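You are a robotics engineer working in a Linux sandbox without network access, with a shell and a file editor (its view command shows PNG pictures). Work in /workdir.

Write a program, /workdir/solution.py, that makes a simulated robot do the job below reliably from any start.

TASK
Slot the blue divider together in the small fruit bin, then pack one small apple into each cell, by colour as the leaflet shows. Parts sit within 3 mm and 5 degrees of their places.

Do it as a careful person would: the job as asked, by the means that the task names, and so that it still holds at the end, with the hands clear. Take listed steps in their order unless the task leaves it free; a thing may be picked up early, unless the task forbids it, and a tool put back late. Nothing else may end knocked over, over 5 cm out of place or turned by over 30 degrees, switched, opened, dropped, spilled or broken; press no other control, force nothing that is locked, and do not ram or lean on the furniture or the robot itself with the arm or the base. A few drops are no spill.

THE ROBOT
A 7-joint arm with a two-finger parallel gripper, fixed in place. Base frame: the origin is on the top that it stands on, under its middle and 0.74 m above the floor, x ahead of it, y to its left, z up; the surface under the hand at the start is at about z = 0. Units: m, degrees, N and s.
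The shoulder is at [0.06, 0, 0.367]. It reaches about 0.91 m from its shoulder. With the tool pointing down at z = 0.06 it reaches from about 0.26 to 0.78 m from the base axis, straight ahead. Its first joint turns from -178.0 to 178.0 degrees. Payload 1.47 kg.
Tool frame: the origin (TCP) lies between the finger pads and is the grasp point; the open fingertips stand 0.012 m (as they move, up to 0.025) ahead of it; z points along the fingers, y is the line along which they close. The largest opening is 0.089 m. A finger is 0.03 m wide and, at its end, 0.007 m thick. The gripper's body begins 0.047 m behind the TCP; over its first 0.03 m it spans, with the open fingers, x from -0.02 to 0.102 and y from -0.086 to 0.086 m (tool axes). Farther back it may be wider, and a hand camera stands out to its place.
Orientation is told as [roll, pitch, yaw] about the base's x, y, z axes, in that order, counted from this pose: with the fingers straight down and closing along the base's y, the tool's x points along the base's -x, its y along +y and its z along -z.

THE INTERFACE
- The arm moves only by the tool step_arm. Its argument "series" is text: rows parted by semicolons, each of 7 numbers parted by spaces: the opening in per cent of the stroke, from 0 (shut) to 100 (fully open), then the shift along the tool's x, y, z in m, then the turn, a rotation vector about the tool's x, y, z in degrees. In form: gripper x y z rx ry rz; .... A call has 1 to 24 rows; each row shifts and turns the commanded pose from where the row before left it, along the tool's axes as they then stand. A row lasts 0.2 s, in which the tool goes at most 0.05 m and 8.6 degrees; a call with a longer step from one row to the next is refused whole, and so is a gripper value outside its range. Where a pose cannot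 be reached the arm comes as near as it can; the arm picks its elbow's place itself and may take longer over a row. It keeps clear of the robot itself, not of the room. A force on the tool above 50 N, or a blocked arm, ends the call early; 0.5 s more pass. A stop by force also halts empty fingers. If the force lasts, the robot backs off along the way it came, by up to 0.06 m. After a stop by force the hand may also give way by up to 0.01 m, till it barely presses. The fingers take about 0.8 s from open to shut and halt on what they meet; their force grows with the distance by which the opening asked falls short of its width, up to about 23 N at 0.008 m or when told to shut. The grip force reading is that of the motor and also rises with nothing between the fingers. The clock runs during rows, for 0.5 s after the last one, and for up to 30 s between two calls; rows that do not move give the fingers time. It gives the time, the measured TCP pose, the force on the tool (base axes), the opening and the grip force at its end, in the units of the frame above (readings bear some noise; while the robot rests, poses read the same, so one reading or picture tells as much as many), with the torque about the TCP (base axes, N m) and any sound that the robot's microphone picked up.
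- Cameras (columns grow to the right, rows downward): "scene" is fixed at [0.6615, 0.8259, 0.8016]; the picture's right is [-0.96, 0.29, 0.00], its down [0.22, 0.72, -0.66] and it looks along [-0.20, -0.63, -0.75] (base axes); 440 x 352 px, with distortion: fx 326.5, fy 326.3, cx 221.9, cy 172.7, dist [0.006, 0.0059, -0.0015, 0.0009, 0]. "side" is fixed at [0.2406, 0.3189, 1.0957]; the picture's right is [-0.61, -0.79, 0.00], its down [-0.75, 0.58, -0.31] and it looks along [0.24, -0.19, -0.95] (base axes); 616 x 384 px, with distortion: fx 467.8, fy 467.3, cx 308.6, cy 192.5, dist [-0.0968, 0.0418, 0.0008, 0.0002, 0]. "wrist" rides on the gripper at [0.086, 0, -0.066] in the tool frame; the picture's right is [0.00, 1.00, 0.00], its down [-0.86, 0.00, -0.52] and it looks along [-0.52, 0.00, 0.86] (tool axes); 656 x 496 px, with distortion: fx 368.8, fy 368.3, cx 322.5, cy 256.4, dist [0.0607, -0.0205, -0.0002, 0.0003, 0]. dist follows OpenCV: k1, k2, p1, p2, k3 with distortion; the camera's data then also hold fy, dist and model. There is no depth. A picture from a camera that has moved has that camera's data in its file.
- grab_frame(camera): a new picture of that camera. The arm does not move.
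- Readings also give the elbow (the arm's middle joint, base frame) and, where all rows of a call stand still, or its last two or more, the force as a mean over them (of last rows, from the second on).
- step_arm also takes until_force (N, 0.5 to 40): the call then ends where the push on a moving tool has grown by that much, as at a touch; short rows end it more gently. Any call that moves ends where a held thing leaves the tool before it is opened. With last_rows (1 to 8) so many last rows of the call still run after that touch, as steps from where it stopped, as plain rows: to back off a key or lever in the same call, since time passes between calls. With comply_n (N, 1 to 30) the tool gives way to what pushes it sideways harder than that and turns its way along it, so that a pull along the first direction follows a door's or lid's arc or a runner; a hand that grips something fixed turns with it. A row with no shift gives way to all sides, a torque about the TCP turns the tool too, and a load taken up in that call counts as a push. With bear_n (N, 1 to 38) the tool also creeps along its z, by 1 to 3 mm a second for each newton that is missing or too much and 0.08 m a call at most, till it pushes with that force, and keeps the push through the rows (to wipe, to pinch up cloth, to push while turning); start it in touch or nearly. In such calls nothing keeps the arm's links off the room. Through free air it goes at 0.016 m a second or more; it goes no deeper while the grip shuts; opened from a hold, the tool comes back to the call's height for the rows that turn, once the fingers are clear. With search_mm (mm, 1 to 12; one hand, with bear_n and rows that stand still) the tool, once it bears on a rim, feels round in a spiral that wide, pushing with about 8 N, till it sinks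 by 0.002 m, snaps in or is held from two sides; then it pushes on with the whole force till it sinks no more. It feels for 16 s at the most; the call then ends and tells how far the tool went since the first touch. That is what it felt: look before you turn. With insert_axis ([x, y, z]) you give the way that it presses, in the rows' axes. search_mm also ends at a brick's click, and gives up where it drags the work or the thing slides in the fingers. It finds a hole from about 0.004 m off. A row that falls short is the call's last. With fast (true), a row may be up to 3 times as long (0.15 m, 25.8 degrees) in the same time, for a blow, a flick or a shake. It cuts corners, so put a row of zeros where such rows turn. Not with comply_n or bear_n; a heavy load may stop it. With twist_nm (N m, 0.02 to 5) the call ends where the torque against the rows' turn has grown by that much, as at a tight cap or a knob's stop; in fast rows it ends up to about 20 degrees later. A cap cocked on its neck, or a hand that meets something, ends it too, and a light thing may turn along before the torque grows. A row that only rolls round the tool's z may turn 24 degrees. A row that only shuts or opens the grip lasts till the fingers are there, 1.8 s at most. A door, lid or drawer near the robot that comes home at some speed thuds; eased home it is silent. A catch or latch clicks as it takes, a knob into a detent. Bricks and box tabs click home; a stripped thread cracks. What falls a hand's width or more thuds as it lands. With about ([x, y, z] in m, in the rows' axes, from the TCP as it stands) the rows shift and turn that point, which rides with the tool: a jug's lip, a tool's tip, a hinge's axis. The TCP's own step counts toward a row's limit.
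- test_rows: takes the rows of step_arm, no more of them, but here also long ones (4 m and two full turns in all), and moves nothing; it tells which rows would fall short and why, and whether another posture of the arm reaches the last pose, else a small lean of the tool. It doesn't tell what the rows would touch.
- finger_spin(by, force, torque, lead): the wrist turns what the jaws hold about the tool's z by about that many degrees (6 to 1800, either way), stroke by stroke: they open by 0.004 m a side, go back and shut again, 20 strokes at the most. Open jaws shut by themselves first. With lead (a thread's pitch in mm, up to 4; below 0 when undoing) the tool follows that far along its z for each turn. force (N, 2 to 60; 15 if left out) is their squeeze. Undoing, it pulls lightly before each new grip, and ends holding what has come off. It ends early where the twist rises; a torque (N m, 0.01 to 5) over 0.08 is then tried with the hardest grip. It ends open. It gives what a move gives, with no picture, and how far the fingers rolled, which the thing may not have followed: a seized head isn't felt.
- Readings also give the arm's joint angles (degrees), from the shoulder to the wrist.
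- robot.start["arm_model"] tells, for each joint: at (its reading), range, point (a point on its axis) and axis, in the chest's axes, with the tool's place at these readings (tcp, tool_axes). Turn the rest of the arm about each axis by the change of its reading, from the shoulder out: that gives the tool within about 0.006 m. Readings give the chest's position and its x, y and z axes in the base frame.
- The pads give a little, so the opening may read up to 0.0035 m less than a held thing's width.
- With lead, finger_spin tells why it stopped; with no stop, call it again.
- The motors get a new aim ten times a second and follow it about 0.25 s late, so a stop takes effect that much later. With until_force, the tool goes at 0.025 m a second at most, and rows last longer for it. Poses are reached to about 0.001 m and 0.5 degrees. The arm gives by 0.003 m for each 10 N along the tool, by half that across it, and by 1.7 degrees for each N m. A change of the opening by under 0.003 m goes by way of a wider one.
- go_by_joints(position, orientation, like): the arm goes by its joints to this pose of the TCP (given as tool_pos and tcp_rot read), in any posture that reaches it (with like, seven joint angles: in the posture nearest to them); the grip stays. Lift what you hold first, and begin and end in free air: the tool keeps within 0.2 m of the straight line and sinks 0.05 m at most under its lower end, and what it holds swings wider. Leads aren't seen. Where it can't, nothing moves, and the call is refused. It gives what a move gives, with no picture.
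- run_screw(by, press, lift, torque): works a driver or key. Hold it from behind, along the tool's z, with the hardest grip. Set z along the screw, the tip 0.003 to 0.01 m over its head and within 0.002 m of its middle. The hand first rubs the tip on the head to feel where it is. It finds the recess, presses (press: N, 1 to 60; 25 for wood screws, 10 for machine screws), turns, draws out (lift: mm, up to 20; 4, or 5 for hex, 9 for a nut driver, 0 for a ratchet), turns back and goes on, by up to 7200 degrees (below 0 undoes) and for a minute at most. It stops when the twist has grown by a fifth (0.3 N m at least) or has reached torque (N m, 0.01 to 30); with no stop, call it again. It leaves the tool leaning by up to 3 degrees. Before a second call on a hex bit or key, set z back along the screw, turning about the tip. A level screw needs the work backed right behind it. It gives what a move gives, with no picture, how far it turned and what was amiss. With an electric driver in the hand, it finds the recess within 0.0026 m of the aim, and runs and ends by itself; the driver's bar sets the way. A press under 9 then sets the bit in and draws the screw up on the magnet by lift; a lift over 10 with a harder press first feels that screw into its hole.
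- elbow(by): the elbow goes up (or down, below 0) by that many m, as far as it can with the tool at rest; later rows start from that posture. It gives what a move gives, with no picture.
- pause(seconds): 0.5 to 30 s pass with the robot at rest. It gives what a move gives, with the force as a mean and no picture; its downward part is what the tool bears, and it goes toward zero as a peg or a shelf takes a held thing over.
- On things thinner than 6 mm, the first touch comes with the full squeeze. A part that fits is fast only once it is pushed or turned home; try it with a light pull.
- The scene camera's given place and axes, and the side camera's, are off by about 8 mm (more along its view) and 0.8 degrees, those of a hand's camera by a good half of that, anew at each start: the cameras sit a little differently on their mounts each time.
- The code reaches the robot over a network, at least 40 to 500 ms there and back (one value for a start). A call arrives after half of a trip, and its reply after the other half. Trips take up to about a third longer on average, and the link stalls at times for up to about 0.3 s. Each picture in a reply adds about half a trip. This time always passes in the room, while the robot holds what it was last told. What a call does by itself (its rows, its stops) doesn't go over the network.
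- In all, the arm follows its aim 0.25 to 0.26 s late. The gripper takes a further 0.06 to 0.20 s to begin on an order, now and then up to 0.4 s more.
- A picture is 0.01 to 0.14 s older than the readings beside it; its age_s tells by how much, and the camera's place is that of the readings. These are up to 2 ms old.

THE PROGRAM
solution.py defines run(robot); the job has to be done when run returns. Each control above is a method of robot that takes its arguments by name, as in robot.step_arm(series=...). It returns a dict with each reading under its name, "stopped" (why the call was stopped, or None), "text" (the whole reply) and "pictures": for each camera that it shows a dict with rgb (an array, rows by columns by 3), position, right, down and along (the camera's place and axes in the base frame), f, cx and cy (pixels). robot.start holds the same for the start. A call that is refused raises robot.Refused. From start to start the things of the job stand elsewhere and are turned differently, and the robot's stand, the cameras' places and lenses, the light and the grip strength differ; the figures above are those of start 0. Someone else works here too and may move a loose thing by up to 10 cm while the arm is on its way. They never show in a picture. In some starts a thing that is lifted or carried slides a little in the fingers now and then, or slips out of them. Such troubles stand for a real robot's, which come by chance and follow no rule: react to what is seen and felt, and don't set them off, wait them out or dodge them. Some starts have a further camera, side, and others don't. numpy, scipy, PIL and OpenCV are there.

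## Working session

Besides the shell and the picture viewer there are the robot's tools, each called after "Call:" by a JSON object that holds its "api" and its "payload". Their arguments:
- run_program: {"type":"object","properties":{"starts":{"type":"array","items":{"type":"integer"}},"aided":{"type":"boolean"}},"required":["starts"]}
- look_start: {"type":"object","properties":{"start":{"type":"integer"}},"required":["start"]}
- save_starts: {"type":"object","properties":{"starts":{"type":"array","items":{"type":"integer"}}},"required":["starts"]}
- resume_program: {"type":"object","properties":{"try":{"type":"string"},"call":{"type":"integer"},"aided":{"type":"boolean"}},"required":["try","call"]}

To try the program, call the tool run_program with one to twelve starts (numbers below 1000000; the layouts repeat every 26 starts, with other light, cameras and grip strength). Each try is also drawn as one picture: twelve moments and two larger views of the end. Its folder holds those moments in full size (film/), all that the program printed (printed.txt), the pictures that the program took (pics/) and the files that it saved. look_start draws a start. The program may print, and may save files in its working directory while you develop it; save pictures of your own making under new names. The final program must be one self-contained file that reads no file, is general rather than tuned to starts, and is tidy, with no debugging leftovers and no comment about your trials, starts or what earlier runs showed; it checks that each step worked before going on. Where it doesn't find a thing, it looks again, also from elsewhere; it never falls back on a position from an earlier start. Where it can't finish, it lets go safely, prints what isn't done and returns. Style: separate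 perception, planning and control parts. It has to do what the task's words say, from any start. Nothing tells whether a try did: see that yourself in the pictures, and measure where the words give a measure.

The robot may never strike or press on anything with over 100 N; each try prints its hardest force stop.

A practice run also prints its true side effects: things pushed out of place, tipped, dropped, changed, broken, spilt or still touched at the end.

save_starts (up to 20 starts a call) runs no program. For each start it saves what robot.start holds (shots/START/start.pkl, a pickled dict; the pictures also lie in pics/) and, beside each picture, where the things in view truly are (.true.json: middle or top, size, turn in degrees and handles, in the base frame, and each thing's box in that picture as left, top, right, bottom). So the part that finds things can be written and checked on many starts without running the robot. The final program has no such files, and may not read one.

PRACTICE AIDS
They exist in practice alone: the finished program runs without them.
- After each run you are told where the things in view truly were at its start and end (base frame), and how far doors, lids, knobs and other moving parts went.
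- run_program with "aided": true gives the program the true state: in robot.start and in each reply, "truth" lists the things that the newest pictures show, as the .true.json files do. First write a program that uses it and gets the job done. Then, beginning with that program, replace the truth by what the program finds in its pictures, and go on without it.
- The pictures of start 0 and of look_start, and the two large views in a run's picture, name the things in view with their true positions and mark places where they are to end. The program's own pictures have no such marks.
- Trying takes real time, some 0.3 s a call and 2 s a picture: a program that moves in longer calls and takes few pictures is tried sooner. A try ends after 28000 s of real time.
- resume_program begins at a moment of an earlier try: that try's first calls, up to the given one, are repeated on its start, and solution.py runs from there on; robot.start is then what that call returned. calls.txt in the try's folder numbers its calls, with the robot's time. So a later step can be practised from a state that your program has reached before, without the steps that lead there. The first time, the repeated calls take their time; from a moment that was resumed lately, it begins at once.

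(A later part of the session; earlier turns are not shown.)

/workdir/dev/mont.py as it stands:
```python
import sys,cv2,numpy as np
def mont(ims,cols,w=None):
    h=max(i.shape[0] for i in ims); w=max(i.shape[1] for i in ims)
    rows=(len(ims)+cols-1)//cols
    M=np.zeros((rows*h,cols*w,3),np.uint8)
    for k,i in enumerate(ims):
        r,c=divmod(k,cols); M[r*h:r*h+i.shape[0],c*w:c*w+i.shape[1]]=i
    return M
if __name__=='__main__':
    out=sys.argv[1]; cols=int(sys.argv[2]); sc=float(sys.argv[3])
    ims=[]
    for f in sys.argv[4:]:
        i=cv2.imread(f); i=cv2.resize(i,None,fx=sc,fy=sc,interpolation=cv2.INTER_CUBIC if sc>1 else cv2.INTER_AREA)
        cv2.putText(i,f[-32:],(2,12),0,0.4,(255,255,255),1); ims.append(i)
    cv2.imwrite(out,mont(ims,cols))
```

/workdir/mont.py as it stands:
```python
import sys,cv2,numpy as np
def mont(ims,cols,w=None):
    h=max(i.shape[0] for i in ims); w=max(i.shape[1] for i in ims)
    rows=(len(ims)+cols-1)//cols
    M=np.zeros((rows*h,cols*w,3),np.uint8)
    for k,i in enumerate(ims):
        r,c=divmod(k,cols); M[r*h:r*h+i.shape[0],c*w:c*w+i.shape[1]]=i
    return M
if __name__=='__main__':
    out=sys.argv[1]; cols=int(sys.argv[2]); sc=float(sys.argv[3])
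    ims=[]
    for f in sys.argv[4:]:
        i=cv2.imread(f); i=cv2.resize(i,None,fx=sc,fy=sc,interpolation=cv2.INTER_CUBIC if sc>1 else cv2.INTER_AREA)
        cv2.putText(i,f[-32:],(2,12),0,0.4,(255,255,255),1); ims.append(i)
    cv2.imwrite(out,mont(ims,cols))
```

```bash
cd /workdir && for s in 182029 182062; do echo == $s; grep -vE "thread |joints|truth in hand" runs/043_start$s/log.txt | cut -c1-260; done
```

```text
== 182029
[26 42s] bin [ 0.3828 -0.2745 -0.    ] 179.13539569986176 [ 0.005   0.0042  0.0047 -0.3111 -0.087   0.4221] leaflet [ 0.3305 -0.5637  0.    ] ryrygyryr ['red', 'yellow', 'green']
[28 45s] bin moved [-0.0327  0.0217  0.    ] 0.02
[30 48s] strips [('short', array([ 0.6058, -0.1852,  0.03  ]), 112.3, 0), ('long', array([ 0.7558, -0.1234,  0.03  ]), 112.3, 0), ('long', array([ 0.6553, -0.1644,  0.03  ]), 112.3, 1), ('short', array([ 0.7065, -0.1437,  0.03  ]), 112.3, -2)]
[37 61s] gripped strip 0.0026 [-0.2455  0.     21.4302] polar [-15.4252   0.6178   0.0507  52.2298   0.       0.    ]
[46 76s] !! DROP
[46 76s] SETBACK the arm stopped: dropped on purpose
[50 82s] bin moved [-0.0389  0.0684  0.    ] -0.01
[52 84s] strips [('long', array([ 0.7561, -0.1235,  0.03  ]), 112.3, 0), ('short', array([ 0.7063, -0.144 ,  0.03  ]), 112.3, 0), ('short', array([ 0.6059, -0.1852,  0.03  ]), 112.3, 1)]
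[58 91s] strips [('long', array([ 0.7561, -0.1235,  0.03  ]), 112.3, 0), ('short', array([ 0.7063, -0.144 ,  0.03  ]), 112.3, 0), ('short', array([ 0.6059, -0.1852,  0.03  ]), 112.3, 1)]
[58 91s] strips [('long', array([ 0.7561, -0.1232,  0.03  ]), 112.3, 0), ('short', array([ 0.7063, -0.1438,  0.03  ]), 112.3, 0), ('short', array([ 0.6061, -0.185 ,  0.03  ]), 112.3, 0)]
[58 91s] strips []
[58 91s] strips [('short', array([ 0.6061, -0.1853,  0.03  ]), 112.3, 0), ('short', array([ 0.706 , -0.1441,  0.03  ]), 112.3, 0)]
[58 91s]   known [np.float64(0.69), np.float64(0.42), np.float64(0.72)]
[58 91s]   stray fit long [ 0.6331 -0.1738  0.0197] -67.7 pitch 0.1 roll 112.9 [0.0811 0.286  0.7251]
[58 91s]   !! stray truth [0.634, -0.174, 0.019] -68.0 66 err [-0.5555 -0.9456  0.4614] roll 67
[65 109s] width 0.0111
[66 112s] SETBACK the fingers missed the strip
[69 117s] bin moved [ 0.0831 -0.0793  0.    ] -0.01
[71 120s] strips [('short', array([ 0.7189, -0.1404,  0.0297]), 112.1, 10)]
[78 131s] strips [('short', array([ 0.7189, -0.1404,  0.0297]), 112.1, 10)]
[78 131s] strips [('long', array([ 0.7687, -0.1199,  0.0297]), 112.1, 10), ('short', array([ 0.7189, -0.1403,  0.0296]), 112.1, 11)]
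[78 131s] strips [('short', array([ 0.7185, -0.1405,  0.0296]), 112.2, 11), ('long', array([ 0.7692, -0.1198,  0.0298]), 112.2, 7)]
[78 131s] strips []
[78 131s]   known [np.float64(1.0), np.float64(1.0), np.float64(1.0)]
[78 131s]   stray fit long [ 0.6271 -0.1774  0.0297] -67.8 pitch -0.0 roll 179.9 [ 0.2341  0.673  12.6963]
[78 131s]   !! stray truth [0.628, -0.177, 0.03] -68.0 0 err [ 0.0606 -0.9586  0.3266] roll 0
[84 143s] SETBACK the fingers met something beside the strip
[88 149s] bin moved [-0.1237 -0.0604  0.    ] 0.02
[90 152s] strips [('short', array([ 0.7198, -0.1403,  0.0297]), 112.1, 10)]
[96 160s] strips [('short', array([ 0.7198, -0.1403,  0.0297]), 112.1, 10)]
[96 160s] strips [('short', array([ 0.7198, -0.1401,  0.0297]), 112.1, 10)]
[96 160s] strips []
[96 160s] strips []
[96 160s]   known [np.float64(1.0), np.float64(1.0), np.float64(1.0)]
[96 160s]   stray fit long [ 0.6281 -0.1773  0.0294] -67.8 pitch -0.1 roll -0.6 [ 0.3186  0.612  12.002 ]
[96 160s]   !! stray truth [0.629, -0.177, 0.03] -68.0 0 err [-0.0901 -0.8949  0.5668] roll 1
[102 175s] SETBACK the fingers met something beside the strip
[106 182s] bin moved [ 0.0107 -0.023   0.    ] -0.01
[108 185s] strips [('short', array([ 0.7216, -0.1394,  0.0297]), -67.9, -10)]
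[114 193s] strips [('short', array([ 0.7216, -0.1394,  0.0297]), -67.9, -10)]
[114 193s] strips [('short', array([ 0.7215, -0.1394,  0.0297]), -67.9, -10)]
[114 193s] strips []
[114 193s] strips []
[114 193s]   known [np.float64(1.0), np.float64(1.0), np.float64(1.0)]
[114 193s]   stray fit long [ 0.6299 -0.1766  0.0299] 112.1 pitch -0.0 roll 180.0 [ 0.2922  0.7825 12.8925]
[114 193s]   !! stray truth [0.631, -0.177, 0.03] -68.0 0 err [0.7428 0.8841 0.1431] roll 0
[123 211s] SETBACK the fingers met something beside the strip
[127 218s] bin moved [0.059  0.3201 0.    ] 0.02
[129 220s] strips [('short', array([ 0.7235, -0.1392,  0.0297]), 112.3, 10)]
[135 228s] strips [('short', array([ 0.7235, -0.1392,  0.0297]), 112.3, 10)]
[135 228s] strips [('short', array([ 0.7235, -0.139 ,  0.0297]), 112.3, 10)]
[135 228s] strips []
[135 228s] strips []
[135 228s]   known [np.float64(1.0), np.float64(1.0), np.float64(1.0)]
[135 228s]   stray fit long [ 0.632  -0.1764  0.0293] -67.7 pitch -0.0 roll -0.7 [ 0.3065  0.5479 13.3286]
[135 228s]   !! stray truth [0.633, -0.177, 0.03] -68.0 0 err [-0.9302 -0.7044  0.6602] roll 1
[142 244s] SETBACK the fingers met something beside the strip
[146 251s] bin moved [-0.0006 -0.2519  0.    ] -0.0
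[148 254s] strips [('short', array([ 0.7239, -0.1385,  0.0297]), -67.6, -10)]
[154 261s] strips [('short', array([ 0.7239, -0.1385,  0.0297]), -67.6, -10)]
[154 261s] strips [('short', array([ 0.724 , -0.1387,  0.0297]), -67.5, -10)]
[154 261s] strips []
[154 261s] strips []
[154 261s]   known [np.float64(1.0), np.float64(1.0), np.float64(1.0)]
[154 261s]   stray fit long [ 0.6327 -0.1764  0.0292] 112.4 pitch 0.0 roll 180.0 [ 0.2466  0.5531 14.01  ]
[154 261s]   !! stray truth [0.634, -0.177, 0.03] -68.0 0 err [1.0811 0.959  0.7938] roll 0
[162 282s] width 0.0116
[163 283s] SETBACK the fingers missed the strip
[167 290s] bin moved [-0.0966  0.0106  0.    ] -0.02
[169 293s] strips [('short', array([ 0.7307, -0.1364,  0.0297]), 112.3, 10)]
[175 300s] strips [('short', array([ 0.7307, -0.1364,  0.0297]), 112.3, 10)]
[175 300s] strips [('short', array([ 0.7304, -0.1363,  0.0297]), 112.3, 10)]
[175 300s] strips []
[175 300s] strips [('long', array([ 0.7803, -0.1161,  0.0297]), 112.3, 10), ('short', array([ 0.7306, -0.1365,  0.0296]), 112.3, 11)]
[175 300s]   known [np.float64(1.0), np.float64(1.0), np.float64(1.0)]
[175 300s]   stray fit long [ 0.6506 -0.1688  0.0193] -67.7 pitch -0.0 roll 66.1 [ 0.276   4.2496 16.5942]
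[177 305s] strips [('long', array([ 0.7802, -0.1164,  0.0297]), 112.3, 10), ('short', array([ 0.7304, -0.1367,  0.0296]), 112.3, 11)]
[183 313s] strips [('long', array([ 0.7802, -0.1164,  0.0297]), 112.3, 10), ('short', array([ 0.7304, -0.1367,  0.0296]), 112.3, 11)]
[183 313s] strips [('short', array([ 0.7308, -0.1364,  0.0297]), 112.3, 10)]
[183 313s] strips []
[183 313s] strips []
[183 313s]   known [np.float64(1.0), np.float64(1.0), np.float64(1.0)]
[183 313s]   stray fit long [ 0.6506 -0.1689  0.0193] -67.7 pitch 0.0 roll 66.4 [ 0.3187  4.2735 18.2936]
[189 326s] gripped strip 0.0028 [-1.4428  0.     20.0154] polar [-8.9437  0.7319  0.05   58.7532 -5.1296 -3.1124]
[209 362s] inserted [ 0.1084 -0.0158  0.6452 -0.0936 -0.0999 -0.0614]
[214 369s] bin moved [ 0.0901 -0.1008  0.    ] 0.0
[217 378s] pressed 0.0 -0.4
[221 384s] strips [('short', array([ 0.7373, -0.1336,  0.0296]), 112.2, 11)]
[223 387s] strips [('short', array([ 0.7373, -0.1336,  0.0296]), 112.2, 10)]
[229 394s] strips [('short', array([ 0.7373, -0.1336,  0.0296]), 112.2, 10)]
[229 394s] strips [('short', array([ 0.7371, -0.1336,  0.0297]), 112.2, 10)]
[229 394s] strips []
[229 394s] strips [('short', array([ 0.7374, -0.1336,  0.0296]), 112.2, 11)]
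[229 394s]   known [np.float64(1.0), np.float64(1.0), np.float64(1.0)]
[229 394s]   stray fit long [ 0.6572 -0.1658  0.0192] -67.8 pitch -0.1 roll 66.1 [ 0.2756  0.9486 14.3566]
[229 394s]   !! stray truth [0.658, -0.166, 0.019] -68.0 66 err [ 0.4707  0.112  -0.654 ] roll 66
[235 407s] gripped strip 0.0027 [ 0.0729  0.     21.1246] polar [-15.3085   0.6226   0.049   52.4563  12.7919 -16.8201]
[245 424s] !! DROP
[245 424s] SETBACK the arm stopped: dropped on purpose
[248 427s] bin moved [0.1092 0.1205 0.    ] 0.01
[250 430s] strips []
[257 439s] strips []
[257 439s] strips [('short', array([ 0.773 , -0.1186,  0.0297]), 112.2, 10)]
[257 439s] strips []
[257 439s] strips []
[257 439s]   known [np.float64(1.0), np.float64(1.0), np.float64(1.0)]
[257 439s]   stray fit long [ 0.6904 -0.1552  0.0192] -66.8 pitch 2.8 roll 85.0 [ 1.1902  5.0138 23.9808]
[259 443s] strips [('short', array([ 0.7728, -0.1189,  0.0296]), 112.2, 10)]
[265 450s] strips [('short', array([ 0.7728, -0.1189,  0.0296]), 112.2, 10)]
[265 450s] strips [('short', array([ 0.773 , -0.1187,  0.0297]), 112.2, 10)]
[265 450s] strips []
[265 450s] strips []
[265 450s]   known [np.float64(1.0), np.float64(1.0), np.float64(1.0)]
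[265 450s]   stray fit long [ 0.6903 -0.1554  0.0193] -66.9 pitch 2.8 roll 85.6 [ 1.1668  4.7919 23.9195]
[267 454s] strips [('short', array([ 0.773 , -0.1191,  0.0296]), 112.2, 10)]
[273 461s] strips [('short', array([ 0.773 , -0.1191,  0.0296]), 112.2, 10)]
[273 461s] strips [('short', array([ 0.7728, -0.1189,  0.0297]), 112.2, 10)]
[273 461s] strips []
[273 461s] strips []
[273 461s]   known [np.float64(1.0), np.float64(1.0), np.float64(1.0)]
[273 461s]   stray fit long [ 0.6905 -0.155   0.0185] -67.1 pitch 2.1 roll 85.8 [ 1.0017  4.6787 23.5044]
[275 465s] strips [('short', array([ 0.7734, -0.119 ,  0.0296]), 112.2, 10)]
[281 472s] strips [('short', array([ 0.7734, -0.119 ,  0.0296]), 112.2, 10)]
[281 472s] strips [('short', array([ 0.7729, -0.1187,  0.0297]), 112.2, 10)]
[281 472s] strips []
[281 472s] strips []
[281 472s]   known [np.float64(1.0), np.float64(1.0), np.float64(1.0)]
[281 472s]   stray fit long [ 0.6899 -0.1559  0.0198] -66.8 pitch 3.1 roll 86.0 [ 1.1642  4.6318 23.7412]
[283 477s] strips []
[285 480s] strips []
[289 485s] strips [('short', array([ 0.7732, -0.1187,  0.0297]), 112.3, 10)]
[295 493s] strips [('short', array([ 0.7732, -0.1187,  0.0297]), 112.3, 10)]
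[295 493s] strips [('short', array([ 0.773 , -0.1186,  0.0297]), 112.2, 10)]
[295 493s] strips []
[295 493s] strips []
[295 493s]   known [np.float64(1.0), np.float64(1.0), np.float64(1.0)]
[295 493s]   stray fit long [ 0.6933 -0.1519  0.0193] -67.7 pitch 0.1 roll 66.7 [ 0.3388  5.5742 23.739 ]
[297 497s] strips [('short', array([ 0.7733, -0.1191,  0.0296]), 112.2, 10)]
[303 504s] strips [('short', array([ 0.7733, -0.1191,  0.0296]), 112.2, 10)]
[303 504s] strips [('short', array([ 0.7729, -0.1186,  0.0297]), 112.2, 10)]
[303 504s] strips []
[303 504s] strips []
[303 504s]   known [np.float64(1.0), np.float64(1.0), np.float64(1.0)]
[303 504s]   stray fit long [ 0.6901 -0.1558  0.0198] -66.8 pitch 2.9 roll 85.0 [ 1.0905  4.6124 23.2045]
[306 509s] strips [('short', array([ 0.7732, -0.1189,  0.0297]), 112.2, 10)]
[312 516s] strips [('short', array([ 0.7732, -0.1189,  0.0297]), 112.2, 10)]
[312 516s] strips [('short', array([ 0.773 , -0.1187,  0.0297]), 112.2, 10)]
[312 516s] strips []
[312 516s] strips []
[312 516s]   known [np.float64(1.0), np.float64(1.0), np.float64(1.0)]
[312 516s]   stray fit long [ 0.6903 -0.1557  0.0194] -66.8 pitch 3.0 roll 86.3 [ 1.0629  4.4819 23.7776]
[314 520s] strips [('short', array([ 0.7731, -0.1188,  0.0296]), 112.2, 10)]
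[320 527s] strips [('short', array([ 0.7731, -0.1188,  0.0296]), 112.2, 10)]
[320 527s] strips [('short', array([ 0.7729, -0.1187,  0.0297]), 112.2, 10)]
[320 527s] strips []
[320 527s] strips []
[320 527s]   known [np.float64(1.0), np.float64(1.0), np.float64(1.0)]
[320 527s]   stray fit long [ 0.6902 -0.1555  0.0199] -66.9 pitch 2.7 roll 85.1 [ 1.1916  4.638  22.8041]
[323 531s] strips []
[329 538s] strips []
[329 538s] strips []
[329 538s] strips []
[329 538s] strips []
[329 538s]   known [np.float64(1.0), np.float64(1.0), np.float64(1.0)]
[329 538s]   stray fit long [ 0.6921 -0.1531  0.0133] -67.9 pitch 0.1 roll 88.1 [ 1.17    6.5657 26.2275]
[331 542s] strips [('short', array([ 0.7731, -0.1187,  0.0296]), 112.2, 10)]
[337 549s] strips [('short', array([ 0.7731, -0.1187,  0.0296]), 112.2, 10)]
[337 549s] strips [('short', array([ 0.7729, -0.1188,  0.0297]), 112.2, 10)]
[337 549s] strips []
[337 549s] strips []
[337 549s]   known [np.float64(1.0), np.float64(1.0), np.float64(1.0)]
[337 549s]   stray fit long [ 0.6904 -0.1551  0.0191] -67.0 pitch 2.4 roll 85.5 [ 1.0319  4.9791 23.5709]
[341 557s] strips []
[347 565s] strips []
[347 565s] strips []
[347 565s] strips []
[347 565s] strips []
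[347 565s]   known [np.float64(0.49), np.float64(1.0), np.float64(0.64)]
[347 565s]   stray fit long [ 0.6907 -0.1519  0.0172] -68.4 pitch -1.0 roll 78.8 [ 0.6928  4.9399 20.7928]
[349 568s] strips [('short', array([ 0.7731, -0.1187,  0.0297]), 112.2, 10)]
[355 576s] strips [('short', array([ 0.7731, -0.1187,  0.0297]), 112.2, 10)]
[355 576s] strips [('short', array([ 0.7731, -0.1186,  0.0297]), 112.2, 10)]
[355 576s] strips []
[355 576s] strips []
[355 576s]   known [np.float64(1.0), np.float64(1.0), np.float64(1.0)]
[355 576s]   stray fit long [ 0.69   -0.1558  0.0197] -66.7 pitch 2.9 roll 84.9 [ 1.1215  4.2346 23.4765]
[366 601s] strips [('short', array([ 0.7731, -0.1191,  0.0296]), 112.3, 10)]
[372 608s] strips [('short', array([ 0.7731, -0.1191,  0.0296]), 112.3, 10)]
[372 608s] strips [('short', array([ 0.7729, -0.1189,  0.0297]), 112.2, 10)]
[372 608s] strips []
[372 608s] strips []
[372 608s]   known [np.float64(1.0), np.float64(1.0), np.float64(1.0)]
[372 608s]   stray fit long [ 0.6933 -0.1519  0.0193] -67.8 pitch 0.1 roll 66.7 [ 0.3296  5.8923 22.9374]
[374 613s] strips [('short', array([ 0.7733, -0.1189,  0.0297]), 112.2, 10)]
[380 620s] strips [('short', array([ 0.7733, -0.1189,  0.0297]), 112.2, 10)]
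[380 620s] strips [('short', array([ 0.7727, -0.1189,  0.0297]), 112.2, 10)]
[380 620s] strips []
[380 620s] strips []
[380 620s]   known [np.float64(1.0), np.float64(1.0), np.float64(1.0)]
[380 620s]   stray fit long [ 0.6901 -0.1556  0.0199] -66.9 pitch 2.8 roll 85.3 [ 1.0913  4.6446 23.1662]
[385 632s] strips []
[387 634s] strips []
[391 642s] strips []
[393 644s] strips []
[398 652s] strips [('short', array([ 0.7731, -0.1189,  0.0296]), 112.2, 10)]
[404 659s] strips [('short', array([ 0.7731, -0.1189,  0.0296]), 112.2, 10)]
[404 659s] strips [('short', array([ 0.7732, -0.1188,  0.0297]), 112.2, 10)]
[404 659s] strips []
[404 659s] strips []
[404 659s]   known [np.float64(1.0), np.float64(1.0), np.float64(1.0)]
[404 659s]   stray fit long [ 0.6888 -0.1515  0.019 ] -68.6 pitch -2.4 roll 84.4 [ 1.1635  5.7817 20.401 ]
[406 664s] strips [('short', array([ 0.7733, -0.1188,  0.0297]), 112.2, 10)]
[412 672s] strips [('short', array([ 0.7733, -0.1188,  0.0297]), 112.2, 10)]
[412 672s] strips [('short', array([ 0.7731, -0.1185,  0.0297]), 112.2, 10)]
[412 672s] strips []
[412 672s] strips []
[412 672s]   known [np.float64(1.0), np.float64(1.0), np.float64(1.0)]
[412 672s]   stray fit long [ 0.6902 -0.1555  0.0197] -66.8 pitch 2.8 roll 85.4 [ 1.0583  4.6531 23.5789]
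[416 680s] strips [('short', array([ 0.773 , -0.1186,  0.0296]), 112.2, 10)]
[422 688s] strips [('short', array([ 0.773 , -0.1186,  0.0296]), 112.2, 10)]
[422 688s] strips [('short', array([ 0.773 , -0.1187,  0.0297]), 112.2, 10)]
[422 688s] strips []
[422 688s] strips []
[422 688s]   known [np.float64(1.0), np.float64(1.0), np.float64(1.0)]
[422 688s]   stray fit long [ 0.6909 -0.1542  0.0162] -67.1 pitch 1.5 roll 86.9 [ 1.4636  4.6913 24.6603]
[424 693s] strips [('short', array([ 0.7729, -0.1188,  0.0297]), 112.2, 10)]
[430 700s] strips [('short', array([ 0.7729, -0.1188,  0.0297]), 112.2, 10)]
[430 700s] strips [('short', array([ 0.7729, -0.1185,  0.0297]), 112.2, 10)]
[430 700s] strips []
[430 700s] strips []
[430 700s]   known [np.float64(1.0), np.float64(1.0), np.float64(1.0)]
[430 700s]   stray fit long [ 0.6902 -0.1557  0.0195] -66.8 pitch 2.9 roll 84.8 [ 0.9914  4.5116 23.7431]
[434 709s] strips []
[440 719s] strips []
[440 719s] strips [('short', array([ 0.7731, -0.1187,  0.0297]), 112.2, 10)]
[440 719s] strips []
[440 719s] strips []
[440 719s]   known [np.float64(0.65), np.float64(1.0), np.float64(0.64)]
[440 719s]   stray fit long [ 0.6888 -0.1518  0.0198] -68.9 pitch -3.0 roll 84.8 [ 0.4362  4.2471 21.7035]
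[442 724s] strips [('short', array([ 0.773 , -0.1186,  0.0296]), 112.2, 10)]
[448 730s] strips [('short', array([ 0.773 , -0.1186,  0.0296]), 112.2, 10)]
[448 730s] strips []
[448 730s] strips []
[448 730s] strips []
[448 730s]   known [np.float64(1.0), np.float64(1.0), np.float64(1.0)]
[448 730s]   stray fit long [ 0.6903 -0.1553  0.0188] -67.0 pitch 2.4 roll 85.9 [ 1.0514  4.7803 23.5883]
[453 742s] Traceback (most recent call last):
  File "solution.py", line 2287, in run
    job.do()
    ~~~~~~^^
  File "solution.py", line 1925, in do
    self.build_divider()
    ~~~~~~~~~~~~~~~~~~^^
  File "solution.py", line 2022, in build_divider
    if not any(self.attempt(self.fill_slot, slot) for _ in range(2 * TRIES)):
           ~~~^^^^^^^^^^^^^^^^^^^^^^^^^^^^^^^^^^^^^^^^^^^^^^^^^^^^^^^^^^^^^^
  File "solution.py", line 2022, in <genexpr>
    if not any(self.attempt(self.fill_slot, slot) for _ in range(2 * TRIES)):
               ~~~~~~~~~~~~^^^^^^^^^^^^^^^^^^^^^^
  File "solution.py", line 1933, in attempt
    return step(*arguments)
  File "solution.py", line 2033, in fill_slot
    strip = self.scout.find_strip(slot.kind)
  File "solution.py", line 1874, in find_strip
    return self.locate("a %s strip" % kind, places, spot, measure)
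           ~~~~~~~~~~~^^^^^^^^^^^^^^^^^^^^^^^^^^^^^^^^^^^^^^^^^^^^
  File "solution.py", line 1698, in locate
    raise Unfinished("%s was not found" % what)
<run_path>.Unfinished: a long strip was not found

[454 743s] !! SCORE strips 1 0.3 tilt 0 apples 0 [] tilts []
== 182062
[26 45s] bin [0.3786 0.0485 0.0006] -48.71760050202918 [-0.0033 -0.0014  0.0043  0.2996  0.0806 -0.2409] leaflet [ 0.7078 -0.1054  0.    ] ryrygyryr ['red', 'yellow', 'green']
[28 48s] bin moved [ 0.13  -0.192  0.   ] 0.01
[30 52s] strips [('short', array([0.5746, 0.1568, 0.0306]), 151.7, 0), ('long', array([0.6516, 0.2997, 0.0306]), 151.7, 0), ('long', array([0.5999, 0.2038, 0.0306]), 151.7, 2), ('short', array([0.6266, 0.2529, 0.0306]), 151.7, -3)]
[35 64s] gripped strip 0.0029 [-0.8472  0.     20.505 ] polar [20.7219  0.5776  0.0513 49.0626  0.      0.    ]
[45 82s] !! DROP
[45 82s] SETBACK the arm stopped: dropped on purpose
[48 87s] bin moved [-0.2081  0.1155  0.    ] -0.01
[50 90s] strips [('short', array([0.5738, 0.1554, 0.0306]), 151.7, 0), ('long', array([0.6504, 0.2985, 0.0306]), 151.7, 0)]
[57 101s] strips [('short', array([0.5738, 0.1554, 0.0306]), 151.7, 0), ('long', array([0.6504, 0.2985, 0.0306]), 151.7, 0)]
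[57 101s] strips [('short', array([0.574 , 0.1558, 0.0306]), 151.8, 0), ('long', array([0.6507, 0.2987, 0.0306]), 151.7, 0)]
[57 101s] strips [('long', array([0.6505, 0.2986, 0.0306]), 151.7, 0)]
[57 101s] strips []
[57 101s]   known [np.float64(0.42), np.float64(0.61), np.float64(0.26)]
[57 101s]   stray fit long [0.613  0.229  0.0199] -28.2 pitch 0.0 roll 114.7 [0.164  0.4281 1.1673]
[57 101s]   !! stray truth [0.613, 0.23, 0.019] -28.0 66 err [ 0.4703 -1.1823  0.3921] roll 65
[62 115s] touched [  0.7669  -0.1143 -18.0436  -0.1      0.0602   0.0822]
[62 115s] SETBACK the fingers met something beside the strip
[66 122s] bin moved [ 0.0757 -0.1748  0.    ] -0.01
[68 126s] strips []
[74 134s] strips []
[74 134s] strips [('long', array([0.6504, 0.2985, 0.0306]), 151.7, 0)]
[74 134s] strips [('long', array([0.6501, 0.2982, 0.0306]), 151.7, 0)]
[74 134s] strips []
[74 134s]   known [np.float64(0.42), np.float64(0.31), np.float64(0.24)]
[74 134s]   stray fit long [0.6124 0.2288 0.0197] -28.2 pitch -0.2 roll 115.8 [0.1453 0.4855 1.5182]
[74 134s]   !! stray truth [0.613, 0.23, 0.019] -28.0 66 err [-0.0062 -1.2252  0.8719] roll 64
[80 153s] touched [ 0.1922 -0.0432 -3.4177  0.0583  0.1282  0.0625]
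[83 157s] gripped strip 0.0399 [103.5965   0.      61.8026] polar [ 31.893    0.5232   0.0353  65.5005  -3.984  -35.4245]
[91 175s] laid [-0.1106  0.7741  0.1892  0.1181  0.0858  0.0047] 0.0399
[94 183s] !! POSTURE
[99 194s] bin moved [-0.1473  0.4868  0.    ] 0.01
[102 198s] strips []
[104 202s] strips []
[107 207s] strips [('short', array([0.6273, 0.2524, 0.0303]), -28.2, -11), ('short', array([0.5723, 0.1559, 0.0306]), -28.0, 0), ('long', array([0.6508, 0.2983, 0.0306]), -28.3, 0)]
[114 224s] gripped strip 0.0028 [-0.7458  0.     20.5798] polar [26.789   0.6618  0.0513 55.0776  0.      0.    ]
[134 263s] THREADING the strip stands on something
[137 269s] bin moved [-0.5279 -0.2496  0.    ] -0.03
[172 342s] THREADING an end of the strip stands beside its groove
[175 348s] bin moved [-5.4673 -0.7108  0.    ] -0.31
[189 376s] THREADING an end of the strip stands beside its groove
[192 382s] bin moved [ 0.4406 -0.3145  0.    ] 0.01
[192 382s] SETBACK the strip did not enter its grooves
[203 408s] bin moved [-0.2434 -0.1034  0.    ] 0.02
[205 411s] strips []
[213 423s] strips []
[213 423s] strips []
[213 423s] strips []
[213 423s] strips []
[215 429s] strips [('short', array([0.6281, 0.2524, 0.0303]), 151.8, 11), ('long', array([0.6508, 0.2984, 0.0306]), 151.7, 0), ('short', array([0.5728, 0.1556, 0.0306]), 152.0, 0)]
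[222 448s] gripped strip 0.0028 [-0.5214  0.     18.8798] polar [  26.7976    0.6619    0.0513 -124.9124    0.        0.    ]
[250 506s] THREADING the strip stands on something
[253 512s] bin moved [0.089  0.1726 0.    ] -0.02
[273 551s] THREADING the strip stands on something
[276 557s] bin moved [-0.412  -0.2265  0.    ] -0.03
[320 648s] THREADING an end of the strip stands beside its groove
[323 654s] bin moved [-7.8099 -0.6877  0.    ] -0.56
[323 654s] SETBACK the strip did not enter its grooves
[334 684s] bin moved [ 0.2275 -0.3594  0.    ] 0.03
[336 687s] strips [('short', array([0.5719, 0.1558, 0.0306]), -28.2, 0)]
[343 698s] strips [('short', array([0.5719, 0.1558, 0.0306]), -28.2, 0)]
[343 698s] strips []
[343 698s] strips []
[343 698s] strips []
[343 698s]   known [np.float64(0.83), np.float64(0.6)]
[343 698s]   stray fit long [ 0.3493 -0.0983  0.1227] 179.1 pitch -7.3 roll 110.6 [27.1227 48.412  69.2302]
[346 706s] strips [('short', array([0.5721, 0.156 , 0.0306]), -28.2, 0)]
[353 718s] strips [('short', array([0.5721, 0.156 , 0.0306]), -28.2, 0)]
[353 718s] strips []
[353 718s] strips []
[353 718s] strips []
[356 727s] strips [('short', array([0.6272, 0.252 , 0.0303]), -28.3, -11), ('short', array([0.572 , 0.1556, 0.0306]), -28.1, 0)]
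[362 736s] strips [('short', array([0.6272, 0.252 , 0.0303]), -28.3, -11), ('short', array([0.572 , 0.1556, 0.0306]), -28.1, 0)]
[362 736s] strips [('short', array([0.5721, 0.1557, 0.0306]), -28.1, 0), ('long', array([0.6492, 0.2987, 0.0306]), -28.5, 1), ('short', array([0.6274, 0.2523, 0.0304]), -28.3, -8)]
[362 736s] strips [('long', array([0.6494, 0.2986, 0.0306]), 151.5, 0), ('short', array([0.6274, 0.2515, 0.0303]), 151.7, 10)]
[362 736s] strips [('short', array([0.572 , 0.1556, 0.0306]), 151.9, 0), ('short', array([0.627 , 0.2518, 0.0303]), 151.7, 11), ('long', array([0.6489, 0.2986, 0.0306]), 151.5, 0)]
[364 740s] strips [('short', array([0.5719, 0.1558, 0.0306]), 151.9, 0), ('short', array([0.6271, 0.2523, 0.0303]), 151.7, 11), ('long', array([0.65  , 0.3009, 0.0304]), 151.6, -9)]
[370 753s] gripped strip 0.003 [ 0.8373  0.     20.7826] polar [26.8658  0.6597  0.0508 55.3145  0.      0.    ]
[399 812s] THREADING the strip stands on something
[402 818s] bin moved [-0.0763  0.1581  0.    ] -0.01
[418 850s] THREADING the strip stands on something
[421 856s] bin moved [-0.4578  0.2694  0.    ] -0.05
[448 912s] THREADING the strip stands on something
[451 918s] bin moved [-0.8918 -0.3061  0.    ] -0.1
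[451 918s] SETBACK the strip did not enter its grooves
[460 941s] bin moved [-0.4213  0.1713  0.    ] -0.0
[462 944s] strips []
[469 957s] strips []
[469 957s] strips []
[469 957s] strips []
[469 957s] strips []
[472 965s] strips [('short', array([0.6272, 0.2517, 0.0303]), 151.7, 11), ('long', array([0.6492, 0.2971, 0.0306]), 151.7, 0), ('short', array([0.5716, 0.1544, 0.0306]), 151.9, 2)]
[478 983s] gripped strip 0.0028 [ 0.4777  0.     21.6798] polar [  26.7565    0.6599    0.0513 -124.9854    0.        0.    ]
[513 1056s] THREADING the strip stands on something
[516 1062s] bin moved [ 0.2396 -0.1848  0.    ] 0.01
[537 1104s] THREADING the strip stands on something
[540 1110s] bin moved [-0.1909  0.0457  0.    ] -0.01
[594 1221s] THREADING the strip stands on something
[597 1227s] bin moved [-10.6834  -0.7893   0.    ] -0.81
[597 1227s] SETBACK the strip did not enter its grooves
[608 1258s] bin moved [-0.079   0.0429  0.    ] 0.01
[610 1260s] strips []
[616 1270s] strips []
[616 1270s] strips []
[616 1270s] strips []
[616 1270s] strips []
[616 1270s]   known [np.float64(0.94), np.float64(0.75), np.float64(0.94)]
[616 1270s]   stray fit long [ 0.3643 -0.0572  0.0582] 173.9 pitch 0.2 roll 90.9 [  0.5064  13.2697 172.8524]
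[618 1275s] strips [('short', array([0.5716, 0.1551, 0.0306]), -28.2, 0)]
[620 1279s] strips [('short', array([0.6265, 0.2513, 0.0303]), -28.3, -11), ('long', array([0.6485, 0.2968, 0.0306]), -28.4, 0), ('short', array([0.5714, 0.1549, 0.0306]), -28.1, 0)]
[627 1296s] gripped strip 0.0031 [-0.4123  0.     21.7798] polar [26.7596  0.659   0.0513 55.1143  0.      0.    ]
[643 1327s] THREADING the strip stands on something
[646 1333s] bin moved [ 0.0936 -0.0856  0.    ] -0.01
[656 1352s] THREADING the strip stands on something
[659 1358s] bin moved [-0.1636  0.0855  0.    ] 0.03
[674 1389s] THREADING an end of the strip stands beside its groove
[677 1395s] bin moved [-0.5599  0.1557  0.    ] -0.07
[677 1395s] SETBACK the strip did not enter its grooves
[686 1417s] bin moved [ 0.0364 -0.405   0.    ] 0.01
[688 1419s] strips []
[696 1433s] strips []
[696 1433s] strips []
[696 1433s] strips []
[696 1433s] strips []
[698 1440s] strips [('short', array([0.6268, 0.2505, 0.0303]), 151.8, 11), ('long', array([0.6479, 0.2969, 0.0306]), 151.7, 0), ('short', array([0.5713, 0.1533, 0.0306]), 151.9, 2)]
[704 1457s] gripped strip 0.0028 [-0.1857  0.     20.7797] polar [  26.7922    0.6586    0.0513 -124.9305    0.        0.    ]
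[732 1516s] THREADING the strip stands on something
[735 1522s] bin moved [-0.1632  0.1999  0.    ] -0.01
[773 1601s] THREADING an end of the strip stands beside its groove
[776 1607s] bin moved [-6.3146 -0.9298  0.    ] -0.45
[789 1635s] THREADING an end of the strip stands beside its groove
[792 1641s] bin moved [-0.1059  0.3545  0.    ] -0.02
[792 1641s] SETBACK the strip did not enter its grooves
[803 1671s] bin moved [-0.0026  0.023   0.    ] -0.0
[805 1674s] strips []
[812 1685s] strips []
[812 1685s] strips []
[812 1685s] strips []
[812 1685s] strips []
[812 1685s]   known [np.float64(0.75), np.float64(0.94)]
[812 1685s]   stray fit long [ 0.319  -0.0872  0.1615] 179.4 pitch -13.7 roll 123.2 [ 11.5811  49.6283 103.919 ]
[814 1690s] strips [('short', array([0.5712, 0.154 , 0.0306]), -28.2, 0)]
[816 1694s] strips [('long', array([0.6478, 0.297 , 0.0306]), -28.3, 0), ('short', array([0.5712, 0.1538, 0.0306]), -28.1, 0), ('short', array([0.6245, 0.247 , 0.0306]), -28.3, 0)]
[822 1710s] gripped strip 0.0029 [-0.1815  0.     21.0799] polar [26.8026  0.6585  0.0513 55.1233  0.      0.    ]
[844 1754s] THREADING the strip stands on something
[847 1760s] bin moved [ 0.0373 -0.0945  0.    ] 0.01
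[870 1809s] THREADING an end of the strip stands beside its groove
[873 1815s] bin moved [-4.8208 -0.8113  0.    ] -0.3
[886 1841s] THREADING an end of the strip stands beside its groove
[889 1847s] bin moved [-0.0572  0.2343  0.    ] 0.02
[889 1847s] SETBACK the strip did not enter its grooves
[896 1867s] Traceback (most recent call last):
  File "solution.py", line 2287, in run
    job.do()
    ~~~~~~^^
  File "solution.py", line 1925, in do
    self.build_divider()
    ~~~~~~~~~~~~~~~~~~^^
  File "solution.py", line 2023, in build_divider
    raise Unfinished("a %s strip could not be set into its grooves" % slot.kind)
<run_path>.Unfinished: a long strip could not be set into its grooves

[897 1868s] !! SCORE strips 1 99.9 tilt 90 apples 0 [] tilts []
```

```bash
cd /workdir && for s in 182097 182106 182137; do echo == $s; grep -E "stray truth|SETBACK|DROP|gripped|laid|touched|width|THREAD|DRAG|inserted|on rim" runs/043_start$s/log.txt | cut -c1-170 | head -24; done; cat show.py lib.py; ls runs/043_start182062 runs/043_start182062/pics | head -20
```

```text
== 182097
[33 49s] gripped strip 0.0028 [-0.758   0.     19.2035] polar [-18.0611   0.6957   0.0507  87.8792   0.       0.    ]
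[43 64s] !! DROP
[43 64s] SETBACK the arm stopped: dropped on purpose
[55 81s]   !! stray truth [0.693, -0.207, 0.026] -106.0 90 err [ 0.1056 -0.4862 -0.4634] roll 89
[63 103s] gripped strip 0.0427 [-0.5935 -0.     15.0521] polar [-18.1041   0.6643   0.0404  87.6971   0.1488  -4.9981]
[73 117s] laid [  0.1156  -2.0173 -15.1897  -0.      -0.0094  -0.1071] 0.0423
[100 159s] gripped strip 0.0044 [ 0.7713  0.     22.6892] polar [-17.7365   0.8036   0.0479  87.954    0.8569 -23.9847]
[123 198s] THREADING the strip stands on something
[149 243s] THREADING an end of the strip stands beside its groove
[165 270s] THREADING an end of the strip stands beside its groove
[168 275s] SETBACK the strip did not enter its grooves
[199 334s] gripped strip 0.0055 [ 1.7976  0.     22.8882] polar [-17.9867   0.8032   0.0479 -92.1622   0.9055 -23.9829]
[218 364s] THREADING the strip stands on something
[241 403s] THREADING the strip stands on something
[264 443s] THREADING an end of the strip stands beside its groove
[267 449s] SETBACK the strip did not enter its grooves
[300 510s] gripped strip 0.0071 [-0.5366  0.     21.7114] polar [-17.746    0.8156   0.0468  87.9145   1.0917 -29.9801]
[327 557s] THREADING the strip stands on something
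[346 589s] THREADING the strip stands on something
[381 648s] THREADING the strip stands on something
[384 653s] SETBACK the strip did not enter its grooves
[420 716s] gripped strip 0.0092 [ 0.2865  0.     21.7365] polar [-17.6024   0.8248   0.0468 -91.91     1.0666 -31.9822]
[476 813s] THREADING the strip stands on something
[499 852s] THREADING the strip stands on something
== 182106
[33 50s] gripped strip 0.0029 [ 0.3531  0.     21.1786] polar [22.6708  0.3334  0.0506 -7.8397  0.      0.    ]
[43 64s] !! DROP
[43 64s] SETBACK the arm stopped: dropped on purpose
[56 81s]   !! stray truth [0.383, 0.102, 0.026] 31.0 90 err [-0.8185 -0.4578 -0.2797] roll 89
[65 104s] gripped strip 0.0429 [ 0.029   0.     14.9567] polar [ 17.3157   0.3399   0.0402 -13.2926   4.8519   1.2093]
[75 117s] laid [ -0.2303  -1.4457 -15.6082   0.0997   0.1315   0.3526] 0.0423
[105 164s] gripped strip 0.0028 [-0.4618  0.     19.5524] polar [43.1153  0.3383  0.0499 12.5375  0.      0.    ]
[128 205s] inserted [-0.2442 -0.0307  0.8798 -0.2    -0.0999 -0.0346]
== 182137
[36 55s] gripped strip 0.0029 [-2.0343  0.     20.6344] polar [88.3369  0.3054  0.0508 25.307   0.      0.    ]
[47 72s] !! DROP
[47 72s] SETBACK the arm stopped: dropped on purpose
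[67 102s] gripped strip 0.0027 [ 0.6418  0.     20.18  ] polar [102.402    0.3594   0.0501  41.7838   0.       0.    ]
[87 134s] inserted [ 0.4241 -0.4067  0.5458 -0.2999  0.1002 -0.0689]
"""show.py cols scale run:call,call ..."""
import sys,subprocess
from lib import picfile
fs=[picfile(a.split(':')[0],int(c)) for a in sys.argv[3:] for c in a.split(':')[1].split(',')]
subprocess.run(['python3','/workdir/mont.py','/tmp/m.png',sys.argv[1],sys.argv[2]]+fs)
"""offline helpers"""
import glob,json,cv2,numpy as np,pickle
np.set_printoptions(precision=4,suppress=True,linewidth=200)
src="".join(open(f).read() for f in sorted(glob.glob('/workdir/src/[0-8]*.py')))
def note(*a): print(*a)
exec(compile(src,'sol','exec'),globals())
def pic(run,n,cam='wrist'):
    f=glob.glob(f'/workdir/runs/{run}*/pics/{n:03d}_{cam}.png')[0]
    d=json.load(open(f[:-3]+'json')); d['rgb']=cv2.imread(f)[...,::-1].copy(); return d
def start(s): return pickle.load(open(f'/workdir/shots/{s}/start.pkl','rb'))
def picfile(run,call):
    d=glob.glob(f'/workdir/runs/{run}')[0]
    g=[int(l.split()[0]) for l in open(d+'/calls.txt') if 'grab_frame' in l]
    fs=sorted([f for f in glob.glob(d+'/pics/*.png') if '/000_' not in f],key=lambda f:int(f.split('/')[-1].split('_')[0]))
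    g=g[len(g)-len(fs):]
    return fs[max(i for i,c in enumerate(g) if c<=call)]
def shot(run,call):
    f=picfile(run,call); d=json.load(open(f[:-3]+'json')); d['rgb']=cv2.imread(f)[...,::-1].copy(); return d
def mount_of(run):
    l=[l for l in open(f'/workdir/runs/{run}/log.txt') if '] bin [' in l][0]
    import re; p=re.findall(r'\[([^\[\]]*)\]',l); h=float(l.split(']')[2].split('[')[0])
    return upright(*np.array(p[1].split(),float),h), np.array(p[2].split(),float)
def view(run,call): return View(shot(run,call),mount_of(run)[1])
runs/043_start182062:
calls.txt
film
film.png
log.txt
pics
printed.txt
solution.py

runs/043_start182062/pics:
000_scene.json
000_scene.png
000_side.json
000_side.png
000_wrist.json
000_wrist.png
006_wrist.json
006_wrist.png
010_wrist.json
010_wrist.png
```

```bash
cd /workdir && python3 show.py 3 0.8 043_start182062:50,82,102,104,107 043_start182097:49,62,77,80 && sed -n '/^\[73 /,/^\[100 /p' runs/043_start182097/log.txt | cut -c1-200 | grep -v joints; sed -n '/^\[47 /,/^\[67 /p' runs/043_start182137/log.txt | cut -c1-200 | grep -v joints
```

```text
[73 117s] laid [  0.1156  -2.0173 -15.1897  -0.      -0.0094  -0.1071] 0.0423
[77 123s] bin moved [-0.001  -0.1315  0.    ] 0.01
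[79 124s] strips []
[85 131s] strips []
[85 131s] strips []
[85 131s] strips []
[85 131s] strips []
[85 131s]   known [np.float64(0.54), np.float64(0.5), np.float64(0.57)]
[85 131s]   stray fit long [ 0.5159 -0.2689  0.0824] -49.3 pitch 12.5 roll 99.9 [ 1.8149 18.3625 38.9793]
[87 135s] strips [('long', array([ 0.8316, -0.2466,  0.0297]), 74.3, 10), ('short', array([ 0.7795, -0.2318,  0.0298]), 74.3, 9)]
[94 144s] strips [('long', array([ 0.8316, -0.2466,  0.0297]), 74.3, 10), ('short', array([ 0.7795, -0.2318,  0.0298]), 74.3, 9)]
[94 144s] strips []
[94 144s] strips []
[94 144s] strips []
[94 144s]   known [np.float64(0.54), np.float64(0.6), np.float64(0.53)]
[94 144s]   stray fit long [ 0.5178 -0.266   0.0805] -50.8 pitch 11.2 roll 97.3 [ 2.9847 15.5725 38.0939]
[100 159s] gripped strip 0.0044 [ 0.7713  0.     22.6892] polar [-17.7365   0.8036   0.0479  87.954    0.8569 -23.9847]
[47 72s] !! DROP
[47 72s] SETBACK the arm stopped: dropped on purpose
[51 77s] bin moved [ 0.0407 -0.0077  0.    ] 0.02
[54 80s] strips [('long', array([-0.0203,  0.3528,  0.0297]), -119.4, -10)]
[57 85s]   TEXT ["out of reach, approached as far as the arm can: row 6 (row 6: the arm would meet the robot's body; short by 0.008 m and 2.0 degrees)"]
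[57 85s] !! REFUSED it found no way there; nothing moved
[58 86s]   TEXT ["out of reach, approached as far as the arm can: row 1 (row 1: the arm would meet the robot's body; short by 0.007 m and 2.0 degrees)"]
[62 90s] strips [('long', array([-0.0203,  0.3528,  0.0297]), -119.4, -10)]
[62 90s] strips [('long', array([-0.0202,  0.3526,  0.0297]), -119.4, -10)]
[62 90s] strips [('long', array([-0.02  ,  0.3519,  0.03  ]), -119.3, 4)]
[62 90s] strips [('long', array([-0.0201,  0.3523,  0.0297]), 60.6, 10)]
[62 90s]   known [np.float64(0.44), np.float64(0.43), np.float64(0.42)]
[62 90s]   stray fit long [0.1106 0.3131 0.0924] 56.7 pitch 29.9 roll -77.0 [ 0.1395  2.6963 73.6328]
[67 102s] gripped strip 0.0027 [ 0.6418  0.     20.18  ] polar [102.402    0.3594   0.0501  41.7838   0.       0.    ]
```

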